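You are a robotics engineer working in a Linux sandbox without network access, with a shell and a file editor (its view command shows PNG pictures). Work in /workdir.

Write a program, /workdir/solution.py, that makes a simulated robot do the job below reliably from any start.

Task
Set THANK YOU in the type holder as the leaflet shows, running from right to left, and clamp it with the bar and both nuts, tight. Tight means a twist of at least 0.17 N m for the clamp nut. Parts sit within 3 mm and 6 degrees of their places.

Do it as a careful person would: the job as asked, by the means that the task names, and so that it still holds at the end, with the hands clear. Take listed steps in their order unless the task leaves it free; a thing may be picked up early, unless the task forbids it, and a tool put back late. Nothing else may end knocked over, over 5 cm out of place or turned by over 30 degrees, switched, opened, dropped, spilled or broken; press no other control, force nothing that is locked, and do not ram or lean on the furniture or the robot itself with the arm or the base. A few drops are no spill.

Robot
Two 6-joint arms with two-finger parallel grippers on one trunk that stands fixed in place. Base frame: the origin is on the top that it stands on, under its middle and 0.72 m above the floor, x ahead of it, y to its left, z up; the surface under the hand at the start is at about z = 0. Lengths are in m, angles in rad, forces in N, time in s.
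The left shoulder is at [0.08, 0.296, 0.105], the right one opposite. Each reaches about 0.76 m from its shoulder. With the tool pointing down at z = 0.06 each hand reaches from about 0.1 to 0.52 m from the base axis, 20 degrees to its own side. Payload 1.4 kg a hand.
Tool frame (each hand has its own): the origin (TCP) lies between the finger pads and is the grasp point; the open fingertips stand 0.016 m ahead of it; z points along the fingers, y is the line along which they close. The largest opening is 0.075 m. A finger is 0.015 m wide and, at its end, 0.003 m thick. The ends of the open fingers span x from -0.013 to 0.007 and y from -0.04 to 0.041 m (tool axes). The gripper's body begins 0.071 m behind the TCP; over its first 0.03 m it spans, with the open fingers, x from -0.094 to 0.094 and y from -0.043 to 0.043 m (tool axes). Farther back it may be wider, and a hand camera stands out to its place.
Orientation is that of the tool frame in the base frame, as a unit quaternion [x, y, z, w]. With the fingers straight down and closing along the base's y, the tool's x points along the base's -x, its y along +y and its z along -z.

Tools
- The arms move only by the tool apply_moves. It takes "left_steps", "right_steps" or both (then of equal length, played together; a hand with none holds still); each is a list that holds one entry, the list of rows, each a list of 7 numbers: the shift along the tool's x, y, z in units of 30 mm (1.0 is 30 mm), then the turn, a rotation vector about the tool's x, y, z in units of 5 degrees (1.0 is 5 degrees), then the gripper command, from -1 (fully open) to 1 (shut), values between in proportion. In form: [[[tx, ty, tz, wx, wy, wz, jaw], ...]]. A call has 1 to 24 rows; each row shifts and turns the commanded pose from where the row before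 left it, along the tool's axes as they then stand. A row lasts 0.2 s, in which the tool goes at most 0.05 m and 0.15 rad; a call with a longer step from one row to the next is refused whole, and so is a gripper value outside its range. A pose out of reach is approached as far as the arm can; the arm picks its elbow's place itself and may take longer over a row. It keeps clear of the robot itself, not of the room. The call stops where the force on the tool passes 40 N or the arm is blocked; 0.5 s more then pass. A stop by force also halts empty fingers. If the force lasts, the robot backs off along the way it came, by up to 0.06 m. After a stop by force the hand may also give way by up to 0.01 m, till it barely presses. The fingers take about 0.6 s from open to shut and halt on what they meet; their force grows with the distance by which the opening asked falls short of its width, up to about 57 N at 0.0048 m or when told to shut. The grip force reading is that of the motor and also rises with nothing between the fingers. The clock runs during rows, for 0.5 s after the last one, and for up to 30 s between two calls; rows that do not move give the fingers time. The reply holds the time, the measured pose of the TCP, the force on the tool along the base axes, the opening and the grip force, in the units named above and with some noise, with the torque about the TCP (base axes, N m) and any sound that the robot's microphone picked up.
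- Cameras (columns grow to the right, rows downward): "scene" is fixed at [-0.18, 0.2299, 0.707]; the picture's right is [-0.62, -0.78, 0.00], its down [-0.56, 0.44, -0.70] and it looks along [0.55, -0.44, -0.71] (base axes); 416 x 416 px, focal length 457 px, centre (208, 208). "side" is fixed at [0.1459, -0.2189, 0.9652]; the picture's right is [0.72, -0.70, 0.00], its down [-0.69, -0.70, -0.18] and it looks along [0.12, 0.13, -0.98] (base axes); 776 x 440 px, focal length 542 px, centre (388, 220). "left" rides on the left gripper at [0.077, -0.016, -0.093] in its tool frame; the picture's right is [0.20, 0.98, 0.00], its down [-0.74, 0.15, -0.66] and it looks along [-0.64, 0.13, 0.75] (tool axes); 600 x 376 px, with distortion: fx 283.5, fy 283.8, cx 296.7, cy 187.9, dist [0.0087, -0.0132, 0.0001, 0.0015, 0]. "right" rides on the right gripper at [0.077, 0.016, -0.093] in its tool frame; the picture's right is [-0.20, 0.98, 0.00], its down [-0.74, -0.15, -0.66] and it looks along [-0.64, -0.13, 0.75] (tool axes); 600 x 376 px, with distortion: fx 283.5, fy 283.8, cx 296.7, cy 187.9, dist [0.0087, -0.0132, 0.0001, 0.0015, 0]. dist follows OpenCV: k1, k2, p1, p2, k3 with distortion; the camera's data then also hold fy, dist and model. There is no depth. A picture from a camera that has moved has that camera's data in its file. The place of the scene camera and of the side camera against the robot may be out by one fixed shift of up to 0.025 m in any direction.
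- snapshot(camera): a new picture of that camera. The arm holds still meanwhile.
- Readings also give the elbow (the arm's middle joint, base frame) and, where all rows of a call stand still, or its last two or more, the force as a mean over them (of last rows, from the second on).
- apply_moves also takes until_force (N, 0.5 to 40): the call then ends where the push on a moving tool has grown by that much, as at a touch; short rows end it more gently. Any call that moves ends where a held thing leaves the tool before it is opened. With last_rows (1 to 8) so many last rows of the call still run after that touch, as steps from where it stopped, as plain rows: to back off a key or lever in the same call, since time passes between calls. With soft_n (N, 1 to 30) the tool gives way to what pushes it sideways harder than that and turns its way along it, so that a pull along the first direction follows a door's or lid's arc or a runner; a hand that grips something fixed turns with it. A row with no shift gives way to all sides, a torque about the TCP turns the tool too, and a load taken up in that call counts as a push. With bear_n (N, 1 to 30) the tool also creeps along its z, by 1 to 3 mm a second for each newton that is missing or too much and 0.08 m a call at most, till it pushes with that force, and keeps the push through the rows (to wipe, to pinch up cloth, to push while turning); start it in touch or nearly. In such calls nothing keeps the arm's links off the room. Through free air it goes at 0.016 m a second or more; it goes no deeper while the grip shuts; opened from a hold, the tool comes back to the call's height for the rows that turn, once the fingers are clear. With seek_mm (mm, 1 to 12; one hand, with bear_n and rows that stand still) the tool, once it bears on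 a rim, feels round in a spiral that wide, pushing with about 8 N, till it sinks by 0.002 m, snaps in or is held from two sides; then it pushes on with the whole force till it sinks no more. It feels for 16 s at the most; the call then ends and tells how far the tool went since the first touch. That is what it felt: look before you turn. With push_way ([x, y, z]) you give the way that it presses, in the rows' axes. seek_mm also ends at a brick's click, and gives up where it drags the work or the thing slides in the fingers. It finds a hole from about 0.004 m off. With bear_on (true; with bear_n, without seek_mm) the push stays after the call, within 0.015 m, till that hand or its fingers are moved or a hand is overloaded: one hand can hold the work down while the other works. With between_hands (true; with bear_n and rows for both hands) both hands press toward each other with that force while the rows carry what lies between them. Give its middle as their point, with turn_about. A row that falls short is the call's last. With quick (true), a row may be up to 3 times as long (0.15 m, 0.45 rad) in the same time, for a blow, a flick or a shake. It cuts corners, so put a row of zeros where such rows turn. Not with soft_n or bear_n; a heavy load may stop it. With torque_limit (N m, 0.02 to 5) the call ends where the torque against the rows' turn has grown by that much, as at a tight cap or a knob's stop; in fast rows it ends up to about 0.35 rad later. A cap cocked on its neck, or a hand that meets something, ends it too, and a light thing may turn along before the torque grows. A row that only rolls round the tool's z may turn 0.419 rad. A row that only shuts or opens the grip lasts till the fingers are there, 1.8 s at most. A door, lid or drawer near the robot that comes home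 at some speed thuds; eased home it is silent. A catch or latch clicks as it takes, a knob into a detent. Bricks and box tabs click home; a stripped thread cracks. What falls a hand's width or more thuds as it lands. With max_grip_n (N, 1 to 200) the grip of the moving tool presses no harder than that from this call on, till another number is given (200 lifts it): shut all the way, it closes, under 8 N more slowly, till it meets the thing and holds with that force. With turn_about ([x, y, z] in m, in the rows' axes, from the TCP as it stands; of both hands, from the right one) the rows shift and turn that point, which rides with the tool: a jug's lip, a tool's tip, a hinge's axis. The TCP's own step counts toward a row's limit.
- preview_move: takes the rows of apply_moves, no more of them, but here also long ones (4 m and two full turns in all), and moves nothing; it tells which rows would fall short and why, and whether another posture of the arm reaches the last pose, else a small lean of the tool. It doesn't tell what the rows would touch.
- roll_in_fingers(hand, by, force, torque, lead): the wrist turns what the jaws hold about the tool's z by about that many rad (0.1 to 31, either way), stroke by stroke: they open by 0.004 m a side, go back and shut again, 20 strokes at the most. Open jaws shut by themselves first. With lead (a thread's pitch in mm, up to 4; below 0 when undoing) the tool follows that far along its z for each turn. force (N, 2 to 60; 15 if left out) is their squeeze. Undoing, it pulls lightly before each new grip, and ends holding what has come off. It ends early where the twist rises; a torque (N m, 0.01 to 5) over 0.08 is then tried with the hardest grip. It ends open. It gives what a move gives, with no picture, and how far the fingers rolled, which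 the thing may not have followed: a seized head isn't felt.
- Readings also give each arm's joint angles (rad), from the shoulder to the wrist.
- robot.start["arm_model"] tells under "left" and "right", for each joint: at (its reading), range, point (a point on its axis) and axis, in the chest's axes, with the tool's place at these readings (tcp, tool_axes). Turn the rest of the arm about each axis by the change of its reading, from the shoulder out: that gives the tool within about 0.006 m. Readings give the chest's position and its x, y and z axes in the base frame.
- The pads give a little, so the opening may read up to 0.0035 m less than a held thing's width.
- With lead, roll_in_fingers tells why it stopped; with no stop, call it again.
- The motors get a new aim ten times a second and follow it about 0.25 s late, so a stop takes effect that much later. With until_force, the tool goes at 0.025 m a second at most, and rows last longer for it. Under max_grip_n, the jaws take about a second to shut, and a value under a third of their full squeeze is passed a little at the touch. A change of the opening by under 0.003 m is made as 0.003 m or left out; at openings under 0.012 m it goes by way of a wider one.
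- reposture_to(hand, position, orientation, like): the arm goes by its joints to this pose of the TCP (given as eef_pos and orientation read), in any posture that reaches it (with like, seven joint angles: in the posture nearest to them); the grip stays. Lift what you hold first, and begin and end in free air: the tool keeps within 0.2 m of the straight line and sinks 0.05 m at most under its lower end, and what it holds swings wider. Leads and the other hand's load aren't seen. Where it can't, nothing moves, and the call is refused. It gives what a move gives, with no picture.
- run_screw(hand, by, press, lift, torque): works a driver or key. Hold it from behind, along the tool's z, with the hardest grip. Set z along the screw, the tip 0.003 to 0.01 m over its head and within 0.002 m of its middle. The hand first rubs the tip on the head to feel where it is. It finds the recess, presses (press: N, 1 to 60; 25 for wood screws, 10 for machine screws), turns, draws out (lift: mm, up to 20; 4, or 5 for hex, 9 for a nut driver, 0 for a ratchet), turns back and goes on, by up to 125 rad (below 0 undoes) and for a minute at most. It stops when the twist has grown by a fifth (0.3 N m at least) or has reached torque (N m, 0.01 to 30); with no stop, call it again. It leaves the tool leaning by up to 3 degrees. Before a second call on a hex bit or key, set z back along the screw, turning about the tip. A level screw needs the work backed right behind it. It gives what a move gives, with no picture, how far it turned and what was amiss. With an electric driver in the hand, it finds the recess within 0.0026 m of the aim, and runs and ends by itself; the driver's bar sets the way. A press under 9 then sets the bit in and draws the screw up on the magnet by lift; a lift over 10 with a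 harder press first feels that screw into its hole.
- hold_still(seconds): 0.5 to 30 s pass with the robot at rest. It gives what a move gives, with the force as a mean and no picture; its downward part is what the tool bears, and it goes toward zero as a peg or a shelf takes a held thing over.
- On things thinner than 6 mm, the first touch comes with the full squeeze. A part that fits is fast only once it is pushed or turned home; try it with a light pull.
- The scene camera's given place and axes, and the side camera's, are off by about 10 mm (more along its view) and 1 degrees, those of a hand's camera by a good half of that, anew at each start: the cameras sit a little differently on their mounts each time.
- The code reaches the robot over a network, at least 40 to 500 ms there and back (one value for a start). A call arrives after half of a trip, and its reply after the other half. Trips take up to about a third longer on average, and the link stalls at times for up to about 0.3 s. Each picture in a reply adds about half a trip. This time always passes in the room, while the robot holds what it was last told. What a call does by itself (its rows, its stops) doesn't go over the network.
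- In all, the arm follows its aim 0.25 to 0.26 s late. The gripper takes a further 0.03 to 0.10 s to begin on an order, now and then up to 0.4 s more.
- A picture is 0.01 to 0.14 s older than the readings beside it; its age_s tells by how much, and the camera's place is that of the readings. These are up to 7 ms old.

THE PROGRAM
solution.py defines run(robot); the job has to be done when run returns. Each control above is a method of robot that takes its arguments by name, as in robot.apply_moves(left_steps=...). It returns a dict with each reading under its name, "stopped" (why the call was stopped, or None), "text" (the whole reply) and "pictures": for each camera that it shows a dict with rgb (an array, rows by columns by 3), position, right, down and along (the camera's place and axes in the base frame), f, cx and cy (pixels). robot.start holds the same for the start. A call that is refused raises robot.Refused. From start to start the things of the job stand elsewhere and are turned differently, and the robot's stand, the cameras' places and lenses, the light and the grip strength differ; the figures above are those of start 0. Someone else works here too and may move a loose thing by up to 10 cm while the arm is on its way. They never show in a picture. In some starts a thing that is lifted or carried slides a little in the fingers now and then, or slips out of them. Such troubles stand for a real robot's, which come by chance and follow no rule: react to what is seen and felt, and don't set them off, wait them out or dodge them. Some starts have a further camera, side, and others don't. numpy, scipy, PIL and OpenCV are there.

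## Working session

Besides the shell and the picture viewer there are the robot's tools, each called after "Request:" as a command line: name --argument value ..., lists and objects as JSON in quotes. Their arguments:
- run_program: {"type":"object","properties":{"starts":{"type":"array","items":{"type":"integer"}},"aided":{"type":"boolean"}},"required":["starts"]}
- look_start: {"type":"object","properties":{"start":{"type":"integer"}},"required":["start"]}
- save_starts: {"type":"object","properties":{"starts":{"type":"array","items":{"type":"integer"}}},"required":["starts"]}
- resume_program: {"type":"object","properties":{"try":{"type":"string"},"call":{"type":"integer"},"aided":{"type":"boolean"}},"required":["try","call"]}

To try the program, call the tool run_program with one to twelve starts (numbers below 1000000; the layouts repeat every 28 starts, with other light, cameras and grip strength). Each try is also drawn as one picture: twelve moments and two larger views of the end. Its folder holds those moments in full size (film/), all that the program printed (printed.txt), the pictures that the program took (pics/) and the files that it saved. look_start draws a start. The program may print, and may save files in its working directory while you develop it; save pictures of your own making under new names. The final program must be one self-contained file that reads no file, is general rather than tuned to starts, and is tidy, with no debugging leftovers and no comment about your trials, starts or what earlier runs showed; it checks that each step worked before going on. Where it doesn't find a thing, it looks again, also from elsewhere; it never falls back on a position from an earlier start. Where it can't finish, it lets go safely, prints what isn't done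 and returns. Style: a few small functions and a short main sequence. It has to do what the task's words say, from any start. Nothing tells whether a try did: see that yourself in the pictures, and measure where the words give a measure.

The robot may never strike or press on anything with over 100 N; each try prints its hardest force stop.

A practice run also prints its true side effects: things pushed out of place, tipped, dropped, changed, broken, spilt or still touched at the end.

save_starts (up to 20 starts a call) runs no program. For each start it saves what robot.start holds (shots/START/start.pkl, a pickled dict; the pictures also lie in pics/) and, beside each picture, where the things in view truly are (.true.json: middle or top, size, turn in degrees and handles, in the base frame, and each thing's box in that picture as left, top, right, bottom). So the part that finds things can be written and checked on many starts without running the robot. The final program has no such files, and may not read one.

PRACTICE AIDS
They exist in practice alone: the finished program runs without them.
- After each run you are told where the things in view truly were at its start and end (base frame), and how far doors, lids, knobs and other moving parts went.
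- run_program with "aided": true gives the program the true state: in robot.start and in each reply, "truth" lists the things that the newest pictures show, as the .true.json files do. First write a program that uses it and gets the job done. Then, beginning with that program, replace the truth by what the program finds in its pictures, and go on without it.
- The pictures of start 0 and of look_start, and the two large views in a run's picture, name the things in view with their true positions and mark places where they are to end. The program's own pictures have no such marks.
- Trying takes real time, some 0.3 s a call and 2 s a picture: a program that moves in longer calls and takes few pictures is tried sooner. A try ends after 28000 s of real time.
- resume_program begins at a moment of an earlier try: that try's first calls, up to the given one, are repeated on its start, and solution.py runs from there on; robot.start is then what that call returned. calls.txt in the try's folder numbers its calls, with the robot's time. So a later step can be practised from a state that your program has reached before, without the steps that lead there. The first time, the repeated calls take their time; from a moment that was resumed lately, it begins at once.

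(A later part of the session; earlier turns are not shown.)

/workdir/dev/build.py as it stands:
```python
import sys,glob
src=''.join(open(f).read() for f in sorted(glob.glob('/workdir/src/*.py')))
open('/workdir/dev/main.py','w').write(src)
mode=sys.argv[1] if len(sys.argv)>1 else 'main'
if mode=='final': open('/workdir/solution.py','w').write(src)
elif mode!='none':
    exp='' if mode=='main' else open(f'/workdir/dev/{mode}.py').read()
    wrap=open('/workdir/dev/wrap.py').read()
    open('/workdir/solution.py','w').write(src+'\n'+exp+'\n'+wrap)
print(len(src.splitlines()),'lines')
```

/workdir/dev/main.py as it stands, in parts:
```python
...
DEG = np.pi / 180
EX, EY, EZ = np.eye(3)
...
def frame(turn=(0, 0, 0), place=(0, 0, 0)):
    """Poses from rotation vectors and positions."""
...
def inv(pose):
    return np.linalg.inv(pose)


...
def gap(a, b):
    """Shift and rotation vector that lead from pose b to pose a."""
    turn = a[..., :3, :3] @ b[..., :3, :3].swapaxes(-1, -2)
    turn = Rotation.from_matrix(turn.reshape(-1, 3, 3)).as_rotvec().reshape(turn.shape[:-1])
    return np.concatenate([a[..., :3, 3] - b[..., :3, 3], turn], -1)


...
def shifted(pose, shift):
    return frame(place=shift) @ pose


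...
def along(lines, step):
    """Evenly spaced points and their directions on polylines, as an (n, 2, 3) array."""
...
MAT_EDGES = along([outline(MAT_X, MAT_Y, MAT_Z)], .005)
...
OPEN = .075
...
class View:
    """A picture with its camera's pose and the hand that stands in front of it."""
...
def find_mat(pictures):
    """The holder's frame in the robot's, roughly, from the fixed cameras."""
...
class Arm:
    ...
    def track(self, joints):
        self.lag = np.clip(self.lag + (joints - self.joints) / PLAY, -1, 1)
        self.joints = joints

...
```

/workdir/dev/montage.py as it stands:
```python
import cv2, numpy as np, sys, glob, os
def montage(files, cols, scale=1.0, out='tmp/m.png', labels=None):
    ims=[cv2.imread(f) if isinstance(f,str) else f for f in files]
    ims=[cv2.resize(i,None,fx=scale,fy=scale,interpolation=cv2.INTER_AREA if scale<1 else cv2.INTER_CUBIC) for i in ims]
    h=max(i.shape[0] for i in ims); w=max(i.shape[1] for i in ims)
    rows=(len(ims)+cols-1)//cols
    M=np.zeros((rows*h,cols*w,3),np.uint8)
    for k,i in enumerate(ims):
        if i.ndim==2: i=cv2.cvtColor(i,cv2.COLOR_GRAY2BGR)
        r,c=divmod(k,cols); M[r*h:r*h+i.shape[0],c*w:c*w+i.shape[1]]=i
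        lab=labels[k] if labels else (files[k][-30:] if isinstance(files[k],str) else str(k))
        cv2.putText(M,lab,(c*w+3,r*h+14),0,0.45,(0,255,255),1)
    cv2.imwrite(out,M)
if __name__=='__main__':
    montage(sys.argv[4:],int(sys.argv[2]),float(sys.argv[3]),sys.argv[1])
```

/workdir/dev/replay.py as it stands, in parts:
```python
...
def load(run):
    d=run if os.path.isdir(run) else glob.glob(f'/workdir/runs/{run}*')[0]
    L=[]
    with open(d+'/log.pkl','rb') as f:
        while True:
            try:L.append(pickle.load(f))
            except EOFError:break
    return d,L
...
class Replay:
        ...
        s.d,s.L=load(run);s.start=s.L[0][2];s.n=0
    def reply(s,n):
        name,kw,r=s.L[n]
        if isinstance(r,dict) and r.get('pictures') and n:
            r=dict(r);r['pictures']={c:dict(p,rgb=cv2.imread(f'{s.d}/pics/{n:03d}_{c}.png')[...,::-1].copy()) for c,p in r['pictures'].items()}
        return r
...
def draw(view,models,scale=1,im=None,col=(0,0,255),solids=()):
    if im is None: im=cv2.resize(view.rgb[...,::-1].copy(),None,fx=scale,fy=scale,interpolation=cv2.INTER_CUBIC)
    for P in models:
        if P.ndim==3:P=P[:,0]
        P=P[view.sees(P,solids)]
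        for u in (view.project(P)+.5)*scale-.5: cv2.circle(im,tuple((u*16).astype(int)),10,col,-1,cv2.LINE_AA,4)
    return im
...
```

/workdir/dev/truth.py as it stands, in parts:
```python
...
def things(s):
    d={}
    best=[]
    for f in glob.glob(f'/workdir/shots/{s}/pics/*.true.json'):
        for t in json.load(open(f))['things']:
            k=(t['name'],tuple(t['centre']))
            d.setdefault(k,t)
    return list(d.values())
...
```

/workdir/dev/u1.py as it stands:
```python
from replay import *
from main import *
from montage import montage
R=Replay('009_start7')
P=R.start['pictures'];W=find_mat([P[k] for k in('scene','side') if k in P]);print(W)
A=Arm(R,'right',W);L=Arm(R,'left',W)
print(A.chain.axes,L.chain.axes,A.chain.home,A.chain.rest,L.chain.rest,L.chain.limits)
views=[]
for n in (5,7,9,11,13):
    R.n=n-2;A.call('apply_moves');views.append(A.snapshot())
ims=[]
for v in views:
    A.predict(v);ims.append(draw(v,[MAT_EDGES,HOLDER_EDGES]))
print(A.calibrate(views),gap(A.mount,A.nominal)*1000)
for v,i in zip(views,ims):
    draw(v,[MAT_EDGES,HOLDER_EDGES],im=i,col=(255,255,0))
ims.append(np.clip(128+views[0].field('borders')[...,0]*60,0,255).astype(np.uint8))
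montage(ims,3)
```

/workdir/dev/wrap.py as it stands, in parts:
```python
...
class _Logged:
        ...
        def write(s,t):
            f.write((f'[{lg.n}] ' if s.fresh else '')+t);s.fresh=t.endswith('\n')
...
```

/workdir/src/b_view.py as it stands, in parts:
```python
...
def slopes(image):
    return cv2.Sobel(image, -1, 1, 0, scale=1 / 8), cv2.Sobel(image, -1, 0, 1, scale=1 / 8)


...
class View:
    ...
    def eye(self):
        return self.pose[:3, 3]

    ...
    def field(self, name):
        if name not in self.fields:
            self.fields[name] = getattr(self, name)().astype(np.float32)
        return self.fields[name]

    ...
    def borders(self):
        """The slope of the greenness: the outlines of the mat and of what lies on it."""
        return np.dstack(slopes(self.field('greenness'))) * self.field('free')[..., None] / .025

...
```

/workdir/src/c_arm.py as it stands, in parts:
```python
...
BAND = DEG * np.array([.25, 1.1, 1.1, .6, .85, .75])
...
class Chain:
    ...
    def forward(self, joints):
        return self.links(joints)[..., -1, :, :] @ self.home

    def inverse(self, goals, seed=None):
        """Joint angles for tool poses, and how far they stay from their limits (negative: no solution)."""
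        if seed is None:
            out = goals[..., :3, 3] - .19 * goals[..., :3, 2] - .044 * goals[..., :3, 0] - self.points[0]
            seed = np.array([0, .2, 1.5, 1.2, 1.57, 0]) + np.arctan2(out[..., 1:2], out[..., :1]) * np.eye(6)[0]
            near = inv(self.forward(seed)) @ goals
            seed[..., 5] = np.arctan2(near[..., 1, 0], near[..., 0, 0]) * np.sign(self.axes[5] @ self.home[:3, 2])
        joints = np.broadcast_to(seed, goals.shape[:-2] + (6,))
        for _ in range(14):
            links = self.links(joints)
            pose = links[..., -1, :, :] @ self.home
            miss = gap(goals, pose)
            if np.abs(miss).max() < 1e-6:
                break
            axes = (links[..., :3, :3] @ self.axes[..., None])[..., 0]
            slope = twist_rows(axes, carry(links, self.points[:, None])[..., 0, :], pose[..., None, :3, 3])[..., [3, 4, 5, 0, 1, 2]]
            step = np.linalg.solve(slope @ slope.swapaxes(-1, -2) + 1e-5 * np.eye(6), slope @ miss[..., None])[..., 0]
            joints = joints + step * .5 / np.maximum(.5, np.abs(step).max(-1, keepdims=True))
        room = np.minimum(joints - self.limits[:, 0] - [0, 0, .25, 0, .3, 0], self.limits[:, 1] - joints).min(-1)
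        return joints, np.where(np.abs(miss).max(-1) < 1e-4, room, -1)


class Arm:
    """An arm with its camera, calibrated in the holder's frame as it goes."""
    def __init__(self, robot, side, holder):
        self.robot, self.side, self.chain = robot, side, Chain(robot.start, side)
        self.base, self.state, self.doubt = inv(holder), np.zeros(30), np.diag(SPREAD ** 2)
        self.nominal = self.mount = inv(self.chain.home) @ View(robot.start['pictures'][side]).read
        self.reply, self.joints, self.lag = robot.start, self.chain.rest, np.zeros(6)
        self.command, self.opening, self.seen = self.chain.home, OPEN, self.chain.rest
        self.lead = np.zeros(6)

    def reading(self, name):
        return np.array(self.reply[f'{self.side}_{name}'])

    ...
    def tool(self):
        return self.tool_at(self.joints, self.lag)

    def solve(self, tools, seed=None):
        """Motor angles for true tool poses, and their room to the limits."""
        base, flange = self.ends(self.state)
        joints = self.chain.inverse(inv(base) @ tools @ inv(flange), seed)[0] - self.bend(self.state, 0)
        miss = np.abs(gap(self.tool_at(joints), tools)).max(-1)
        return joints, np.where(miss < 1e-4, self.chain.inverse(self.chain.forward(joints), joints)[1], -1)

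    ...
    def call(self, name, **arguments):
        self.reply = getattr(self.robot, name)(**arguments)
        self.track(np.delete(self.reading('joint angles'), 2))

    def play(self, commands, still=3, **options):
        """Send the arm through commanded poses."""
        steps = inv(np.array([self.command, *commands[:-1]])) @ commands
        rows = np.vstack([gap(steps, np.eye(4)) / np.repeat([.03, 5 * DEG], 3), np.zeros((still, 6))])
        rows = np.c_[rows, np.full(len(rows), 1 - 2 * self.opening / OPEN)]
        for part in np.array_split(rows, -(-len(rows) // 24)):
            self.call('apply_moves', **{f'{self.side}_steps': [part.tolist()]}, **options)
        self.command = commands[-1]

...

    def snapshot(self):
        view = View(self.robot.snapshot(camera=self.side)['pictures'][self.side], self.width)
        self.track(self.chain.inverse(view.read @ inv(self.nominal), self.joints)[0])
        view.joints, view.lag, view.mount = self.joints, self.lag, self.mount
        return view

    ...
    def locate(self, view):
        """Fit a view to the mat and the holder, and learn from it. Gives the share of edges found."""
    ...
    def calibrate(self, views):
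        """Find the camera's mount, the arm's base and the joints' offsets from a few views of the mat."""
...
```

View /workdir/tmp/m.png

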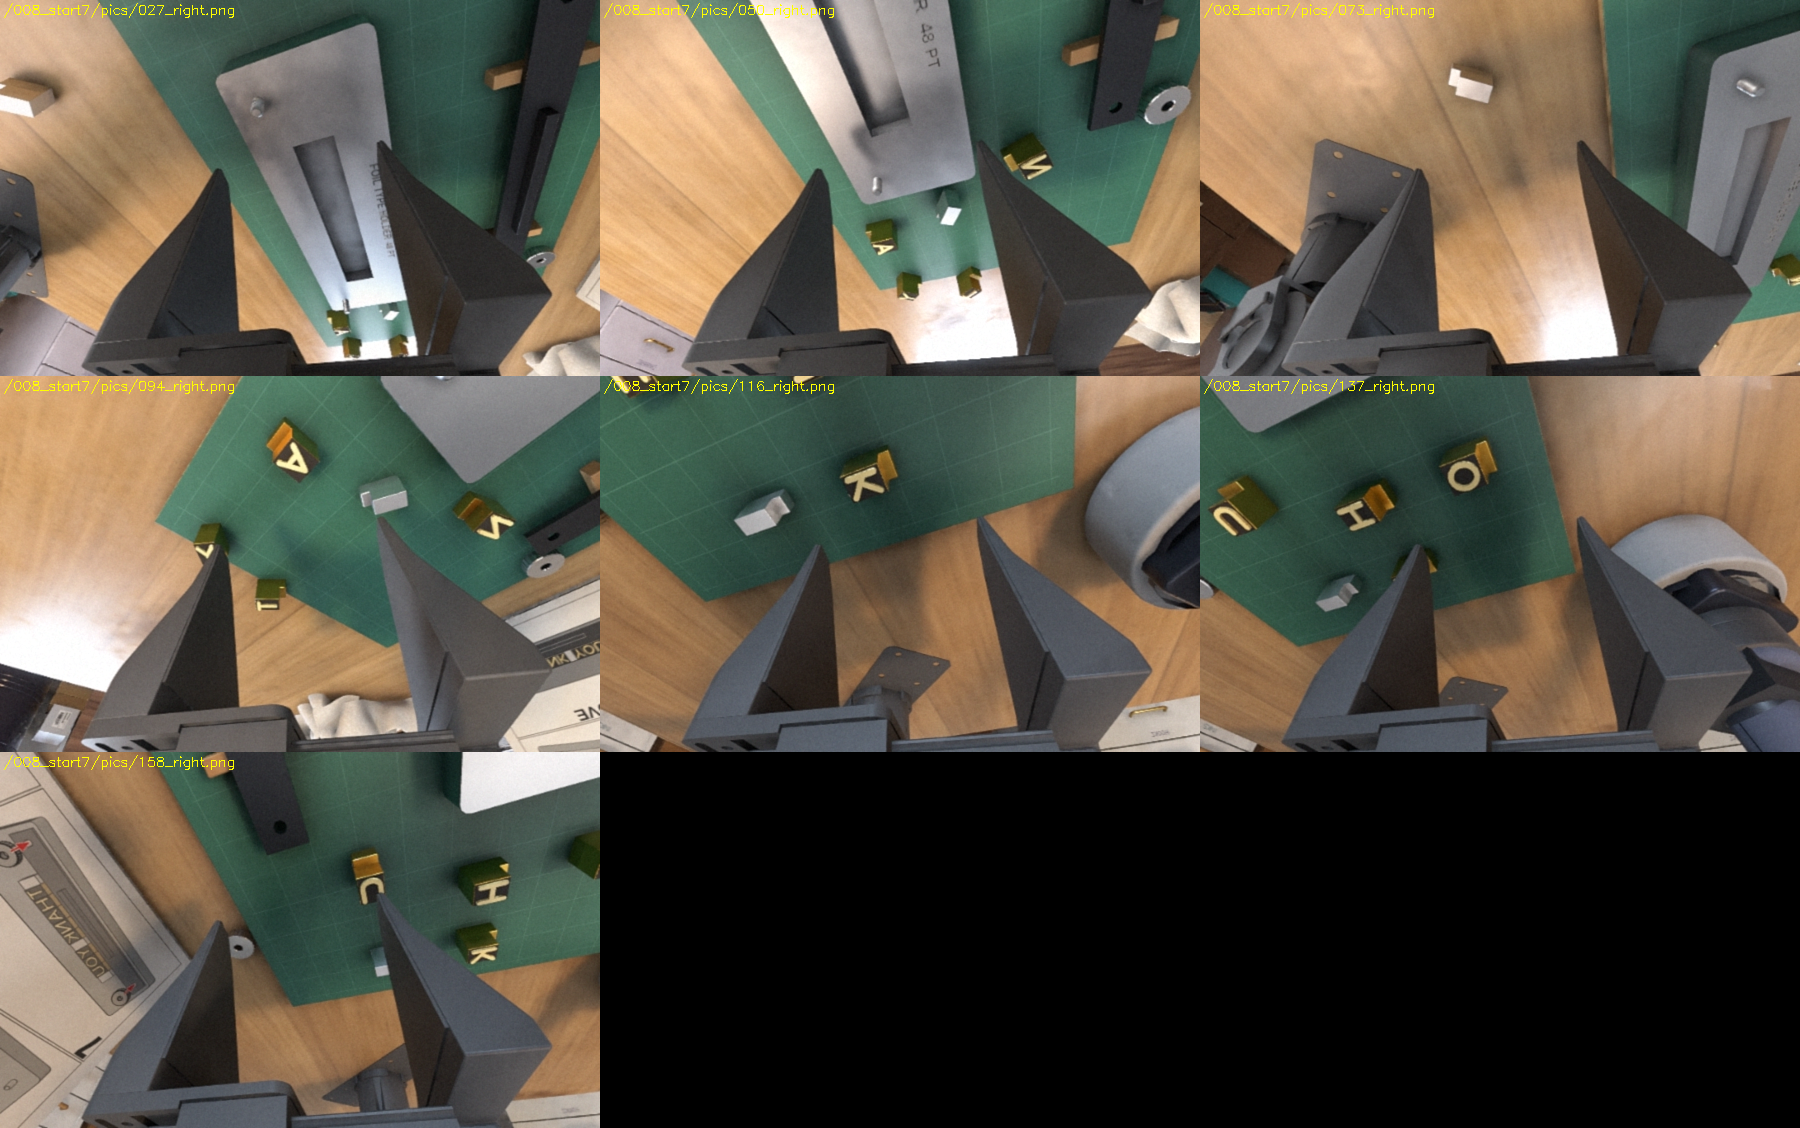

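```bash
cd /workdir; head -8 runs/009_start7/calls.txt; python3 - <<'EOF'
import re
s=open('dev/replay.py').read()
s=s.replace("""            r=dict(r);r['pictures']={c:dict(p,rgb=cv2.imread(f'{s.d}/pics/{n:03d}_{c}.png')""","""            k=s.number(n)
            r=dict(r);r['pictures']={c:dict(p,rgb=cv2.imread(f'{s.d}/pics/{k:03d}_{c}.png')""")
s=s.replace("    def reply(s,n):","    def number(s,n): return sum(e[0]!='preview_move' and not isinstance(e[2],str) for e in s.L[1:n+1])\n    def reply(s,n):")
open('dev/replay.py','w').write(s)
EOF
python3 dev/u1.py | tail -3
```

```text
1 1.6 s apply_moves
2 4.8 s apply_moves
3 5.0 s preview_move
4 7.9 s apply_moves
5 8.1 s snapshot
6 11.5 s apply_moves
7 11.7 s snapshot
8 14.1 s apply_moves
 [-1.54  1.54]
 [ 0.03  3.11]
 [-2.06  2.06]][ WARN:0@0.590] global loadsave.cpp:275 findDecoder imread_('/workdir/runs/009_start7/pics/004_right.png'): can't open/read file: check file path/integrity
Traceback (most recent call last):
  File "/workdir/dev/u1.py", line 10, in <module>
    R.n=n-2;A.call('apply_moves');views.append(A.snapshot())
                                               ~~~~~~~~~~^^
  File "/workdir/dev/main.py", line 481, in snapshot
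    view = View(self.robot.snapshot(camera=self.side)['pictures'][self.side], self.width)
                ~~~~~~~~~~~~~~~~~~~^^^^^^^^^^^^^^^^^^
  File "/workdir/dev/replay.py", line 29, in call
    r=s.reply(s.n)
  File "/workdir/dev/replay.py", line 22, in reply
    r=dict(r);r['pictures']={c:dict(p,rgb=cv2.imread(f'{s.d}/pics/{k:03d}_{c}.png')[...,::-1].copy()) for c,p in r['pictures'].items()}
                                          ~~~~~~~~~~~~~~~~~~~~~~~~~~~~~~~~~~~~~~~~~^^^^^^^^^^
TypeError: 'NoneType' object is not subscriptable
```

```bash
cd /workdir; ls runs/009_start7/pics | head -20; cat runs/009_start7/calls.txt | sed -n 1,20p
```

```text
000_left.json
000_left.png
000_right.json
000_right.png
000_scene.json
000_scene.png
000_side.json
000_side.png
006_right.json
006_right.png
009_right.json
009_right.png
011_right.json
011_right.png
014_right.json
014_right.png
016_right.json
016_right.png
023_right.json
023_right.png
1 1.6 s apply_moves
2 4.8 s apply_moves
3 5.0 s preview_move
4 7.9 s apply_moves
5 8.1 s snapshot
6 11.5 s apply_moves
7 11.7 s snapshot
8 14.1 s apply_moves
9 14.2 s snapshot
10 18.0 s apply_moves
11 18.2 s snapshot
12 22.2 s apply_moves
13 22.4 s snapshot
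14 27.8 s apply_moves
15 31.5 s apply_moves
16 32.4 s reposture_to
17 33.9 s apply_moves
18 34.1 s snapshot
19 35.8 s apply_moves
20 35.9 s snapshot
```

```bash
cd /workdir; python3 - <<'EOF'
s=open('dev/replay.py').read()
s=s.replace("    def number(s,n): return sum(e[0]!='preview_move' and not isinstance(e[2],str) for e in s.L[1:n+1])\n","""    def number(s,n):
        if not hasattr(s,'_no') or callable(s._no):
            ks=sorted({int(os.path.basename(f).split('_')[0]) for f in glob.glob(s.d+'/pics/*.png')})
            s._no=dict(zip([i for i,e in enumerate(s.L) if isinstance(e[2],dict) and e[2].get('pictures')],ks))
        return s._no[n]
""")
open('dev/replay.py','w').write(s)
EOF
python3 dev/u1.py | tail -1
```

```text
[np.float64(0.19679702027002138), np.float64(0.20309776926587467), np.float64(0.18423419933889965), np.float64(0.12987922138379995), np.float64(0.18253215010731558)] [ 3.72  0.75 -2.01  0.21  1.92  1.7 ]
```

View /workdir/tmp/m.png

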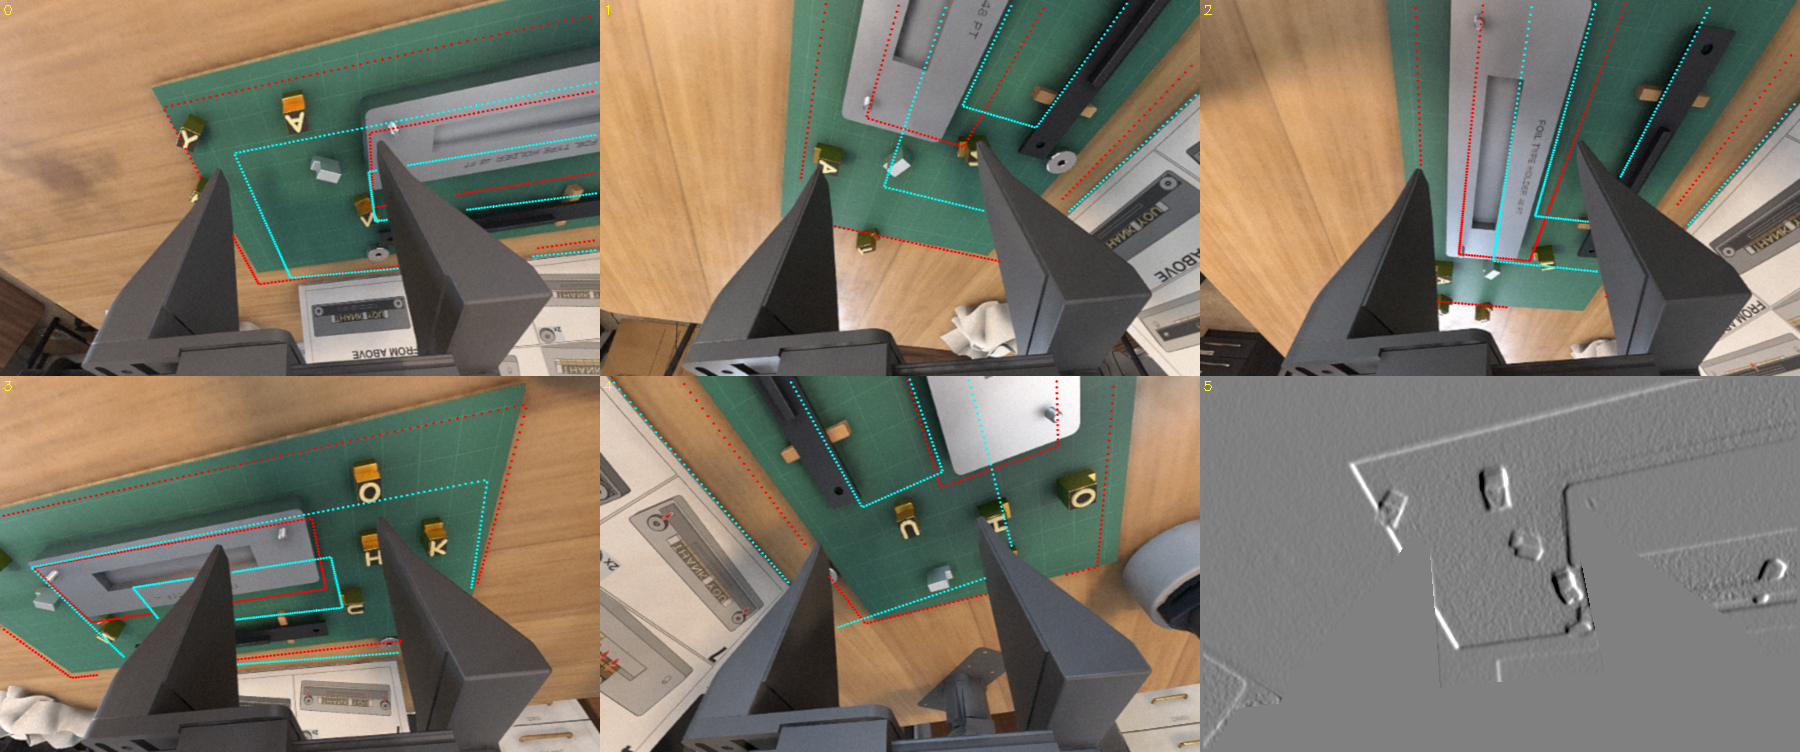

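```bash
cd /workdir; python3 - <<'EOF'
s=open('src/b_view.py').read()
s=s.replace("return np.dstack(slopes(self.field('greenness'))) *","return np.dstack(slopes(-self.field('greenness'))) *").replace("The slope of the greenness:","The fall of the greenness:")
open('src/b_view.py','w').write(s)
s=open('src/c_arm.py').read()
s=s.replace("""            seed = np.array([0, .2, 1.5, 1.2, 1.57, 0]) + np.arctan2(out[..., 1:2], out[..., :1]) * np.eye(6)[0]
""","""            seed = [0, .2, 1.5, 1.2, 1.57, 0] + np.arctan2(out[..., 1:2], out[..., :1]) * self.axes[0, 2] * np.eye(6)[0]
""")
open('src/c_arm.py','w').write(s)
EOF
python3 dev/build.py none; sed -i 's/^print(A.chain.axes.*/print(L.chain.inverse(shifted(frame(80*DEG*EZ)@np.diag([-1.,1,-1,1]),[.10,.5,.14])))/' dev/u1.py; echo "print(A.state.reshape(5,6)*1000)" >> dev/u1.py; python3 dev/u1.py; python3 -c "
import pickle
d=pickle.load(open('shots/7/start.pkl','rb'));print(d['arm_model']['left']);print(d['arm_model']['right'])"
```

```text
521 lines
[[ 0.72  0.69  0.    0.32]
 [-0.69  0.72  0.   -0.1 ]
 [ 0.    0.    1.    0.  ]
 [ 0.    0.    0.    1.  ]]
(array([-1.38, -0.09,  1.85,  1.38,  1.57,  0.02]), array(0.16))
[np.float64(0.6874963155876966), np.float64(0.7126635779441421), np.float64(0.6659103332363445), np.float64(0.700994214957644), np.float64(0.7002658356021513)] [ 3.72  0.75 -2.01  0.21  1.92  1.7 ]
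[[  1.53   9.45  -0.59  17.89 -17.59  10.74]
 [  5.54  20.61   4.21 -20.14  -8.23  32.82]
 [ -0.11  -0.24  -0.33  -0.72  -1.04   0.79]
 [ -0.35  -0.2    0.03  -1.39  -2.51   0.16]
 [  0.22   0.25   0.03  -0.14  -0.     0.04]]
{'at': [0.01222, 0.074, 0.0, 1.70222, 1.37078, 1.55579, 0.0185], 'range': [[-2.58309, 3.01942], [-1.53589, 2.05949], [0.0, 0.0], [0.03491, 3.05433], [-1.53589, 1.53589], [0.03491, 3.10669], [-2.05949, 2.05949]], 'point': [[0.06, 0.3, -0.0409], [0.08, 0.2997, 0.0], [0.08, 0.2997, 0.0], [0.0995, 0.2995, 0.2633], [0.3516, 0.2964, 0.2721], [0.3907, 0.2959, 0.1978], [0.351, 0.2959, 0.1628]], 'axis': [[0.0, 0.0, -1.0], [0.0123, 0.9999, 0.0], [0.0, 0.0, 0.0], [0.0123, 0.9999, 0.0], [0.0123, 0.9999, 0.0], [0.9999, -0.0123, -0.0055], [0.0056, 0.015, 0.9999]], 'slides': [False, False, False, False, False, False, False], 'tcp': [0.3063, 0.2937, 0.032], 'tool_axes': [[-1.0, -0.0062, 0.0057], [-0.0063, 0.9999, -0.0149], [-0.0056, -0.015, -0.9999]]}
{'at': [0.00925, 0.45152, 0.0, 1.2877, 1.41965, 1.55648, 0.01553], 'range': [[-2.58309, 3.01942], [-1.53589, 2.05949], [0.0, 0.0], [0.03491, 3.05433], [-1.53589, 1.53589], [0.03491, 3.10669], [-2.05949, 2.05949]], 'point': [[0.06, -0.3, -0.0409], [0.08, -0.2998, 0.0], [0.08, -0.2998, 0.0], [0.1952, -0.2987, 0.2376], [0.4468, -0.2964, 0.2557], [0.485, -0.296, 0.181], [0.4449, -0.2959, 0.1464]], 'axis': [[0.0, 0.0, 1.0], [-0.0093, 1.0, 0.0], [0.0, 0.0, 0.0], [-0.0093, 1.0, 0.0], [-0.0093, 1.0, 0.0], [-0.9998, -0.0093, 0.0173], [-0.0175, 0.0141, -0.9997]], 'slides': [False, False, False, False, False, False, False], 'tcp': [0.3986, -0.2938, 0.0162], 'tool_axes': [[-0.9998, 0.0062, 0.0176], [0.0064, 0.9999, 0.014], [-0.0175, 0.0141, -0.9997]]}
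```

```bash
cd /workdir; python3 - <<'EOF'
s=open('src/c_arm.py').read()
a=s.index("    def play(self");b=s.index("    def snapshot")
s=s[:a]+'''    def play(self, aims, still=3, pace=1., **options):
        """Send the motors' aims through the given angles, on straight lines in joint space."""
        poses = [self.chain.forward(self.aim)]
        for a, b in itertools.pairwise([self.aim, *aims]):
            probe = self.chain.forward(np.linspace(a, b, 17))
            speed = np.linalg.norm(gap(probe[1:], probe[:-1]).reshape(16, 2, 3), axis=2) / [.045, .14]
            poses += list(self.chain.forward(np.linspace(a, b, int(16 * speed.max() / pace) + 2)[1:]))
        rows = np.vstack([gap(inv(poses[:-1]) @ poses[1:], np.eye(4)) / np.repeat([.03, 5 * DEG], 3), np.zeros((still, 6))])
        rows = np.c_[rows, np.full(len(rows), 1 - 2 * self.opening / OPEN)]
        for part in np.array_split(rows, -(-len(rows) // 24)):
            self.call('apply_moves', **{f'{self.side}_steps': [part.tolist()]}, **options)
        self.aim = aims[-1]

    def swing(self, *goals, **options):
        """Move the motors through joint angles, leading each by its friction."""
        aims, lead = [], self.aim - self.joints
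        for a, b in itertools.pairwise([self.joints, *goals]):
            lead = np.where(np.abs(b - a) > .02 * DEG, BAND * np.sign(b - a), lead)
            aims += [a + lead, b + lead]
        self.play(aims, **options)

'''+s[b:]
s=s.replace("""        self.command, self.opening, self.seen = self.chain.home, OPEN, self.chain.rest
        self.lead = np.zeros(6)
""","""        self.aim, self.seen, self.opening = self.chain.rest, self.chain.rest, OPEN
""")
open('src/c_arm.py','w').write(s)
EOF
cat > dev/exp1.py <<'EOF'
def down(yaw,lean=0):
    return frame(yaw*EZ)@np.diag([-1.,1,-1,1])@frame(lean*EY)
def run(robot):
    P=robot.start['pictures'];W=find_mat([P[k] for k in('scene','side') if k in P])
    L=Arm(robot,'left',W);A=Arm(robot,'right',W)
    q,room=L.chain.inverse(shifted(down(80*DEG),[.10,.5,.14]))
    L.swing(q)
    views=[]
    for x,y,yaw in [(.17,-.07,90),(.10,-.02,30),(-.05,-.02,20),(-.12,-.07,90),(-.1,.06,170),(.0,.05,150),(.12,.02,120)]:
        G=shifted(down(yaw*DEG),[x,y,.12]);q,room=A.solve(G)
        if room<.03: continue
        A.swing(q);views.append(A.snapshot())
    sup=A.calibrate(views);print(np.round(sup,2));print(A.state.reshape(5,6)*1000)
    if min(sup)<.4:return
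    def show(t):
        v=A.snapshot();s=A.locate(v);print(t,v.tool[:3,3]*1000,'lead',(A.aim-A.joints)/DEG,A.reading('ft_force'),round(s,2),A.reply['stopped']);return v
    for G in (shifted(down(np.pi),[-0.03,0,.08]),shifted(down(0),[0.0,0,.08])):
        q,room=A.solve(G);A.swing(q);show('before')
        F=A.chain.forward(q)
        A.call('reposture_to',hand='right',position=F[:3,3].tolist(),orientation=Rotation.from_matrix(F[:3,:3]).as_quat().tolist());A.aim=q
        show('reposture')
        print('stairs')
        for s in np.r_[0,.5,1,1.2,1.4,1.5,1.6,1.7,1.8,1.9,2,2,1,0.5,0,-.2,-.4,-.5,-.6,-.7,-.8,-1,-2,0,.2,.4,.6,.8,1,2]:
            A.play([q+s*DEG]);v=A.snapshot();sup=A.locate(v)
            print(f'{s:5.1f}',(A.joints-q)/DEG,(A.aim-A.joints)/DEG,round(sup,2))
    # touch the holder
    A.opening=0
    q,room=A.solve(shifted(down(0),[0.09,0.02,.06]));A.swing(q);show('above')
    q2,_=A.solve(shifted(down(0),[0.09,0.02,.03]))
    A.swing(q2,until_force=5,pace=.1)
    print(A.reply['text'][A.reply['text'].index('chest axes'):][:600]);show('touch')
    for k in range(2):
        A.play([A.aim]);show('still')
    A.play([A.chain.inverse(A.chain.forward(A.aim)@frame(place=[0,0,-.04]),A.aim)[0]]);show('lifted 40')
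    F=A.chain.forward(A.joints);A.aim=A.joints
    A.call('reposture_to',hand='right',position=F[:3,3].tolist(),orientation=Rotation.from_matrix(F[:3,:3]).as_quat().tolist());show('reposture')
    # push the holder sideways from inside the slot
    for p in ([.06,-.003,.07],[.06,-.003,.042],[.06,.005,.042],[.06,.015,.042],[.06,.025,.042],[.06,.035,.042],[.06,.045,.042],[.06,-.003,.042],[.06,-.003,.09]):
        q,_=A.solve(shifted(down(0),p));A.swing(q);show(p)
EOF
python3 dev/build.py exp1
```

```text
525 lines
```

Request:
run_program --starts '[7]'

```text
start 7: the program ran to its end; ended at 185 s after 174 calls; force stops 0; side effects: none; picture: runs/010_start7/film.png
truly, at the start (base frame, m): type holder middle [0.311, -0.113, 0.025], turned -45.0 degrees; blank spacer middle [0.101, -0.121, 0.01], turned -80.0 degrees; letter t type middle [0.512, -0.29, 0.02], turned 174.0 degrees; letter h type middle [0.203, 0.019, 0.02], turned -45.0 degrees; letter a type middle [0.401, -0.263, 0.02], turned -45.0 degrees; letter n type middle [0.451, -0.151, 0.02], turned -25.0 degrees; letter k type middle [0.168, 0.055, 0.02], turned -45.0 degrees; blank spacer middle [0.21, 0.097, 0.018], turned -45.0 degrees; letter y type middle [0.461, -0.322, 0.02], turned 92.0 degrees; letter o type middle [0.161, -0.023, 0.02], turned -45.0 degrees; letter u type middle [0.265, 0.048, 0.02], turned 44.0 degrees; blank spacer middle [0.433, -0.214, 0.018], turned 15.0 degrees; clamp bar middle [0.396, -0.028, 0.024], turned -45.0 degrees; clamp nut middle [0.312, 0.148, 0.004], turned -36.0 degrees; clamp nut middle [0.503, -0.087, 0.012], turned -99.0 degrees; foil type project board middle [0.343, -0.081, 0.009], turned -45.0 degrees
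truly, at the end (base frame, m): type holder middle [0.311, -0.113, 0.025], turned -45.0 degrees; blank spacer middle [0.101, -0.121, 0.01], turned -80.0 degrees; letter t type middle [0.512, -0.29, 0.02], turned 174.0 degrees; letter h type middle [0.203, 0.02, 0.02], turned -45.0 degrees; letter a type middle [0.401, -0.263, 0.02], turned -45.0 degrees; letter n type middle [0.451, -0.151, 0.02], turned -25.0 degrees; letter k type middle [0.168, 0.055, 0.02], turned -45.0 degrees; blank spacer middle [0.21, 0.097, 0.018], turned -45.0 degrees; letter y type middle [0.461, -0.322, 0.02], turned 92.0 degrees; letter o type middle [0.161, -0.023, 0.02], turned -45.0 degrees; letter u type middle [0.266, 0.049, 0.02], turned 44.0 degrees; blank spacer middle [0.433, -0.214, 0.018], turned 15.0 degrees; clamp bar middle [0.396, -0.028, 0.024], turned -45.0 degrees; clamp nut middle [0.312, 0.148, 0.004], turned -36.0 degrees; clamp nut middle [0.503, -0.087, 0.012], turned -99.0 degrees; foil type project board middle [0.343, -0.081, 0.009], turned -45.0 degrees
real 185 cpu 13 | [174] [0.06, -0.003, 0.09] [60.09 -0.6  90.77] lead [-0.27 -1.12 -0.74  0.68  0.67  0.82] [ 1.3  0.9 -3.1] 0.76 None
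```

```bash
cd /workdir; cat runs/010_start7/out.txt | cut -c1-600
```

```text
[15] [0.68 0.71 0.67 0.71 0.72 0.69 0.75]
[15] [[  1.05   8.98  -2.77  18.41 -16.38  12.65]
 [  3.72  21.91  -7.63  -9.64  -5.61  34.9 ]
 [ -2.04   0.03  -0.4    0.67  -0.45   0.94]
 [ -0.09  -0.42   0.16  -2.29  -1.96   0.25]
 [ -0.49   0.63   0.47   0.07   0.46   0.51]]
[17] before [-29.7   -5.39  78.3 ] lead [ 0.35 -0.92  0.48 -0.87 -0.52 -0.5 ] [4.  3.7 1.4] 0.69 None
[19] reposture [-29.65  -5.39  78.3 ] lead [ 0.08  0.14 -0.59 -0.29  0.2   0.14] [ 0.9 -0.3  0. ] 0.68 None
[19] stairs
[21]   0.0 [-0.08 -0.14  0.59  0.29 -0.2  -0.14] [ 0.08  0.14 -0.59 -0.29  0.2   0.14] 0.69
[23]   0.5 [ 0.18 -0.12  0.62  0.3  -0.13 -0.19] [ 0.32  0.62 -0.12  0.2   0.63  0.69] 0.7
[25]   1.0 [ 0.64 -0.1   0.58  0.48 -0.09  0.36] [0.36 1.1  0.42 0.52 1.09 0.64] 0.67
[27]   1.2 [0.78 0.23 0.57 0.62 0.05 0.57] [0.42 0.97 0.63 0.58 1.15 0.63] 0.67
[29]   1.4 [1.18 0.31 0.62 0.77 0.74 0.82] [0.22 1.09 0.78 0.63 0.66 0.58] 0.68
[31]   1.5 [1.19 0.35 0.89 0.71 0.73 0.82] [0.31 1.15 0.61 0.79 0.77 0.68] 0.68
[33]   1.6 [1.2  0.47 1.1  0.9  0.9  1.13] [0.4  1.13 0.5  0.7  0.7  0.47] 0.7
[35]   1.7 [1.42 0.49 1.08 0.86 0.92 1.31] [0.28 1.21 0.62 0.84 0.78 0.39] 0.7
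[37]   1.8 [1.52 0.69 1.1  1.1  1.07 1.33] [0.28 1.11 0.7  0.7  0.73 0.47] 0.69
[39]   1.9 [1.49 0.73 1.34 1.05 1.07 1.29] [0.41 1.17 0.56 0.85 0.83 0.61] 0.71
[41]   2.0 [1.63 1.18 1.32 1.39 1.22 1.31] [0.37 0.82 0.68 0.61 0.78 0.69] 0.72
[43]   2.0 [1.63 1.18 1.32 1.4  1.22 1.31] [0.37 0.82 0.68 0.6  0.78 0.69] 0.7
[45]   1.0 [1.26 1.14 1.3  1.27 1.07 1.24] [-0.26 -0.14 -0.3  -0.27 -0.07 -0.24] 0.68
[47]   0.5 [1.01 1.14 0.95 1.17 1.01 1.28] [-0.51 -0.64 -0.45 -0.67 -0.51 -0.78] 0.71
[49]   0.0 [0.34 1.1  0.73 0.92 0.59 0.72] [-0.34 -1.1  -0.73 -0.92 -0.59 -0.72] 0.69
[51]  -0.2 [0.33 1.08 0.77 0.57 0.57 0.51] [-0.53 -1.28 -0.97 -0.77 -0.77 -0.71] 0.7
[53]  -0.4 [-0.24  0.66  0.52  0.51  0.21  0.08] [-0.16 -1.06 -0.92 -0.91 -0.61 -0.48] 0.67
[55]  -0.5 [-0.25  0.66  0.52  0.52  0.22  0.04] [-0.25 -1.16 -1.02 -1.02 -0.72 -0.54] 0.67
[57]  -0.6 [-0.19  0.64  0.37  0.4   0.16 -0.07] [-0.41 -1.24 -0.97 -1.   -0.76 -0.53] 0.67
[59]  -0.7 [-0.21  0.62  0.27  0.33  0.13 -0.05] [-0.49 -1.32 -0.97 -1.03 -0.83 -0.65] 0.66
[61]  -0.8 [-0.28  0.15  0.16 -0.14 -0.04 -0.06] [-0.52 -0.95 -0.96 -0.66 -0.76 -0.74] 0.67
[63]  -1.0 [-0.54  0.09  0.16 -0.2  -0.63 -0.54] [-0.46 -1.09 -1.16 -0.8  -0.37 -0.46] 0.66
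[65]  -2.0 [-1.5  -0.66 -1.05 -1.29 -1.46 -1.19] [-0.5  -1.34 -0.95 -0.71 -0.54 -0.81] 0.67
[67]   0.0 [-0.45 -0.63 -0.91 -0.92 -0.95 -0.75] [0.45 0.63 0.91 0.92 0.95 0.75] 0.65
[69]   0.2 [ 0.04 -0.6  -0.73 -0.74 -0.65 -0.11] [0.16 0.8  0.93 0.94 0.85 0.31] 0.68
[71]   0.4 [ 0.14 -0.35 -0.66 -0.31 -0.29 -0.15] [0.26 0.75 1.06 0.71 0.69 0.55] 0.68
[73]   0.6 [ 0.35 -0.38 -0.3  -0.17 -0.29 -0.13] [0.25 0.98 0.9  0.77 0.89 0.73] 0.67
[75]   0.8 [ 0.59 -0.24 -0.01 -0.01 -0.01  0.46] [0.21 1.04 0.81 0.81 0.81 0.34] 0.68
[77]   1.0 [ 0.77 -0.13  0.4   0.05  0.17  0.5 ] [0.23 1.13 0.6  0.95 0.83 0.5 ] 0.67
[79]   2.0 [1.68 0.98 1.16 1.46 0.95 1.49] [0.32 1.02 0.84 0.54 1.05 0.51] 0.7
[82] before [-1.51 -1.66 78.98] lead [-0.28  0.98 -1.19 -0.78 -0.68  0.57] [-5.6 -2.7 -1. ] 0.69 None
[84] reposture [-1.5  -1.71 78.98] lead [-0.11 -0.02 -0.19 -0.15  0.08 -0.11] [ 0.8  0.6 -0.6] 0.69 None
[84] stairs
[86]   0.0 [ 0.11  0.02  0.19  0.15 -0.08  0.11] [-0.11 -0.02 -0.19 -0.15  0.08 -0.11] 0.69
[88]   0.5 [0.33 0.05 0.22 0.21 0.   0.12] [0.17 0.45 0.28 0.29 0.5  0.38] 0.68
[90]   1.0 [0.56 0.1  0.36 0.31 0.17 0.11] [0.44 0.9  0.64 0.69 0.83 0.89] 0.7
[92]   1.2 [0.87 0.27 0.37 0.43 0.58 0.72] [0.33 0.93 0.83 0.77 0.62 0.48] 0.69
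[94]   1.4 [0.98 0.33 0.58 0.67 0.64 0.73] [0.42 1.07 0.82 0.73 0.76 0.67] 0.7
[96]   1.5 [0.97 0.73 0.92 0.87 0.63 0.7 ] [0.53 0.77 0.58 0.63 0.87 0.8 ] 0.69
[98]   1.6 [1.12 0.82 0.93 1.07 0.81 0.67] [0.48 0.78 0.67 0.53 0.79 0.93] 0.71
[100]   1.7 [1.42 0.82 0.9  1.08 0.91 1.17] [0.28 0.88 0.8  0.62 0.79 0.53] 0.71
[102]   1.8 [1.43 0.82 1.02 1.15 1.04 1.16] [0.37 0.98 0.78 0.65 0.76 0.64] 0.7
[104]   1.9 [1.68 0.95 1.22 1.38 1.36 1.19] [0.22 0.95 0.68 0.52 0.54 0.71] 0.71
[106]   2.0 [1.69 0.94 1.28 1.36 1.36 1.23] [0.31 1.06 0.72 0.64 0.64 0.77] 0.72
[108]   2.0 [1.69 0.94 1.28 1.36 1.36 1.24] [0.31 1.06 0.72 0.64 0.64 0.76] 0.71
[110]   1.0 [1.38 0.9  1.32 1.19 1.21 1.24] [-0.38  0.1  -0.32 -0.19 -0.21 -0.24] 0.71
[112]   0.5 [0.87 0.87 1.32 1.04 1.15 0.97] [-0.37 -0.37 -0.82 -0.54 -0.65 -0.47] 0.7
[114]   0.0 [0.3  0.9  0.38 1.   0.86 0.54] [-0.3  -0.9  -0.38 -1.   -0.86 -0.54] 0.71
[116]  -0.2 [0.09 0.85 0.38 0.75 0.52 0.53] [-0.29 -1.05 -0.58 -0.95 -0.72 -0.73] 0.7
[118]  -0.4 [0.02 0.86 0.36 0.43 0.52 0.23] [-0.42 -1.26 -0.76 -0.83 -0.92 -0.63] 0.7
[120]  -0.5 [-0.22  0.8   0.11  0.44  0.17  0.23] [-0.28 -1.3  -0.61 -0.94 -0.67 -0.73] 0.69
[122]  -0.6 [-0.3   0.81  0.01  0.26  0.15  0.  ] [-0.3  -1.41 -0.61 -0.86 -0.75 -0.6 ] 0.69
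[124]  -0.7 [-0.45  0.83  0.06  0.21  0.16 -0.18] [-0.25 -1.53 -0.76 -0.91 -0.86 -0.52] 0.7
[126]  -0.8 [-0.59  0.72 -0.02  0.05 -0.1  -0.44] [-0.21 -1.52 -0.78 -0.85 -0.7  -0.36] 0.68
[128]  -1.0 [-0.57  0.29 -0.06 -0.14 -0.11 -0.38] [-0.43 -1.29 -0.94 -0.86 -0.89 -0.62] 0.69
[130]  -2.0 [-1.62 -0.97 -0.97 -0.96 -1.02 -1.48] [-0.38 -1.03 -1.03 -1.04 -0.98 -0.52] 0.66
[132]   0.0 [-0.16 -0.89 -0.8  -0.6  -0.77 -0.46] [0.16 0.89 0.8  0.6  0.77 0.46] 0.66
[134]   0.2 [ 0.01 -0.8  -0.53 -0.27 -0.48 -0.36] [0.19 1.   0.73 0.47 0.68 0.56] 0.67
[136]   0.4 [ 0.05 -0.59 -0.42 -0.13 -0.28 -0.16] [0.35 0.99 0.82 0.53 0.68 0.56] 0.67
[138]   0.6 [ 0.28 -0.43 -0.08  0.01 -0.17 -0.14] [0.32 1.03 0.68 0.59 0.77 0.74] 0.68
[140]   0.8 [ 0.55 -0.47  0.34 -0.03  0.26  0.41] [0.25 1.27 0.46 0.83 0.54 0.39] 0.69
[142]   1.0 [ 0.59 -0.11  0.4   0.08  0.3   0.36] [0.41 1.11 0.6  0.92 0.7  0.64] 0.69
[144]   2.0 [1.37 1.04 1.31 1.25 1.18 0.89] [0.63 0.96 0.69 0.75 0.82 1.11] 0.69
[146] above [90.86 19.01 61.63] lead [-0.03  1.23 -0.8  -0.82 -0.79 -0.54] [-8.  -2.4 -2. ] 0.74 None
[147] chest axes: [[1.0, 0.0, 0.0], [0.0, 1.0, 0.0], [0.0, 0.0, 1.0]]
stopped in row 9 (right hand): the force on the tool changed by as much as was asked; the commanded pose now lies on the row's line, as far along as the tool got
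[148] touch [89.05 16.65 47.09] lead [ 0.4   2.02  3.61 -5.02 -0.72  0.87] [-2.  -1.8  0.4] 0.69 stopped in row 9 (right hand): the force on the tool changed by as much as was asked; the commanded pose now lies on the row's line, as far along as the tool got
[150] still [89.01 16.68 47.14] lead [ 0.4   2.01  3.64 -5.14 -0.68  0.87] [-4.4 -2.1 -0.5] 0.68 None
[152] still [89.06 16.68 47.1 ] lead [ 0.4   2.01  3.64 -5.14 -0.68  0.87] [-4.2 -2.5 -0.6] 0.68 None
[154] lifted 40 [90.07 18.62 80.13] lead [ 0.49  0.17  4.56 -5.06 -0.69  0.87] [-3.7 -1.1 -2.5] 0.75 None
[156] reposture [90.08 18.59 80.02] lead [-0.01  0.02 -0.09  0.2  -0.07  0.04] [-0.7 -1.   0.9] 0.75 None
[158] [0.06, -0.003, 0.07] [57.99 -7.75 66.98] lead [ 0.32 -0.82 -0.01 -0.32 -0.73  0.88] [6.6 1.6 1.4] 0.73 None
[160] [0.06, -0.003, 0.042] [58.26 -7.22 38.84] lead [ 0.21  0.68  0.71 -1.08  0.74  0.86] [-0.5 -0.5  1.7] 0.75 None
[162] [0.06, 0.005, 0.042] [60.78  3.49 43.03] lead [ 0.35  1.31 -1.17  0.34 -0.74  0.7 ] [-6.6 -3.7 -1.5] 0.73 None
[164] [0.06, 0.015, 0.042] [62.12  7.04 43.52] lead [ 0.52  1.45 -1.26 -0.73 -0.07  1.11] [-7.3 -4.9  0.6] 0.7 None
[166] [0.06, 0.025, 0.042] [62.12  7.49 43.68] lead [ 1.04  1.61 -1.62 -3.58 -1.88  1.74] [-8.3 -7.2  0.4] 0.66 None
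[168] [0.06, 0.035, 0.042] [62.06  8.09 43.78] lead [ 1.15  1.61 -1.74 -5.53 -3.04  2.06] [-8.6 -9.7  1.6] 0.66 None
[170] [0.06, 0.045, 0.042] [62.1   8.67 43.83] lead [ 1.37  1.23 -1.57 -7.76 -3.73  2.46] [-11.1 -10.7   0. ] 0.67 None
[172] [0.06, -0.003, 0.042] [57.66 -3.02 41.33] lead [-0.19 -1.23  0.96 -0.94 -0.72 -0.34] [5.9 2.1 0.3] 0.75 None
[174] [0.06, -0.003, 0.09] [60.09 -0.6  90.77] lead [-0.27 -1.12 -0.74  0.68  0.67  0.82] [ 1.3  0.9 -3.1] 0.76 None
```

```bash
cd /workdir
sed -i 's/^BAND = .*/BAND = DEG * np.array([.35, 1.1, .8, .78, .78, .65])/' src/c_arm.py; python3 dev/build.py none
cat > dev/old.py <<'EOF'
from replay import *
from main import *
class Fake: pass
def oldviews(run):
    c=f'/workdir/tmp/{run}.pkl'
    log=pickle.load(open(f'/workdir/runs/{run}/log.pkl','rb'))
    R=Fake();R.start=log[0]['r'];P=R.start['pictures'];W=find_mat([P[k] for k in('scene','side') if k in P]);A=Arm(R,'right',W)
    views=[]
    for e in log[1:]:
        if e['kind']=='pic':
            v=View(e['pic'],e['r']['right_gripper_width']);A.track(A.chain.inverse(v.read@inv(A.nominal),np.delete(e['r']['right_joint angles'],2))[0]);v.joints,v.lag=A.joints,A.lag;views.append(v)
    if os.path.exists(c):
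        poses,mount=pickle.load(open(c,'rb'))
        for v,p in zip(views,poses):v.pose=p;v.mount=mount
        return views,R.start
    print(np.round(A.calibrate(views[10::6]),2))
    for k in range(2):
        s=[]
        for v in views: s.append(A.locate(v));v.fields={}
    print(np.round(s,2))
    pickle.dump(([v.pose for v in views],A.mount),open(c,'wb'))
    return views,R.start
if __name__=='__main__':
    for r in('008_start7','008_start24','008_start2'): oldviews(r)
EOF
cd dev; time python3 old.py
cat > u2.py <<'EOF'
from old import *
from montage import montage
import truth
ims=[]
for s in (7,2,15,25):
    st=pickle.load(open(f'../shots/{s}/start.pkl','rb'))
    H=[t for t in truth.things(s) if t['name']=='type holder'][0];W=frame(H['yaw']*DEG*EZ,[*H['centre'][:2],0])
    for c in ('scene','side'):
        v=View(st['pictures'][c]);v.pose=inv(W)@v.pose
        L=along([[(-.2,.215,0),(.24,.215,0),(.24,.31,.30),(-.2,.31,.30),(-.2,.215,0)]],.006)
        im=draw(v,[MAT_EDGES,L]);ims.append(im if c=='scene' else im[:,100:660])
montage(ims,4,.9,'../tmp/m.png')
EOF
python3 u2.py
```

```text
525 lines
[0.77 0.7  0.73 0.64 0.7  0.65 0.75 0.7  0.71]
[0.69 0.7  0.71 0.69 0.68 0.64 0.67 0.68 0.67 0.68 0.76 0.67 0.7  0.68 0.71 0.66 0.7  0.68 0.68 0.69 0.74 0.73 0.72 0.73 0.74 0.77 0.85 0.76 0.64 0.65 0.67 0.72 0.75 0.79 0.7  0.73 0.72 0.7  0.69
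 0.75 0.65 0.7  0.85 0.67 0.7  0.82 0.75 0.68 0.63 0.7  0.73 0.7  0.7  0.74 0.76 0.74 0.74 0.77 0.71 0.69 0.65 0.67]
[0.75 0.73 0.76 0.68 0.7  0.63 0.84 0.67 0.63]
[0.66 0.69 0.69 0.69 0.64 0.65 0.64 0.65 0.66 0.67 0.74 0.66 0.7  0.69 0.71 0.69 0.73 0.65 0.7  0.71 0.74 0.69 0.72 0.73 0.72 0.72 0.72 0.8  0.69 0.7  0.72 0.72 0.75 0.69 0.7  0.72 0.74 0.71 0.69
 0.76 0.63 0.67 0.7  0.81 0.68 0.74 0.84 0.65 0.7  0.63 0.69 0.78 0.67 0.73 0.7  0.72 0.56 0.59 0.63]
[0.74 0.72 0.74 0.72 0.77 0.73 0.7  0.79 0.76 0.75]
[0.78 0.77 0.77 0.76 0.75 0.75 0.76 0.77 0.77 0.78 0.74 0.73 0.69 0.76 0.75 0.73 0.71 0.74 0.73 0.72 0.71 0.72 0.73 0.74 0.73 0.64 0.65 0.68 0.71 0.74 0.66 0.72 0.74 0.76 0.77 0.78 0.71 0.76 0.83
 0.7  0.73 0.69 0.73 0.84 0.8  0.74 0.71 0.69 0.68 0.8  0.74 0.73 0.79 0.74 0.74 0.69 0.72 0.75 0.76 0.67 0.73 0.69 0.65 0.67 0.74 0.72 0.69 0.8 ]
real	0m33.110s
user	0m33.775s
sys	0m1.519s
```

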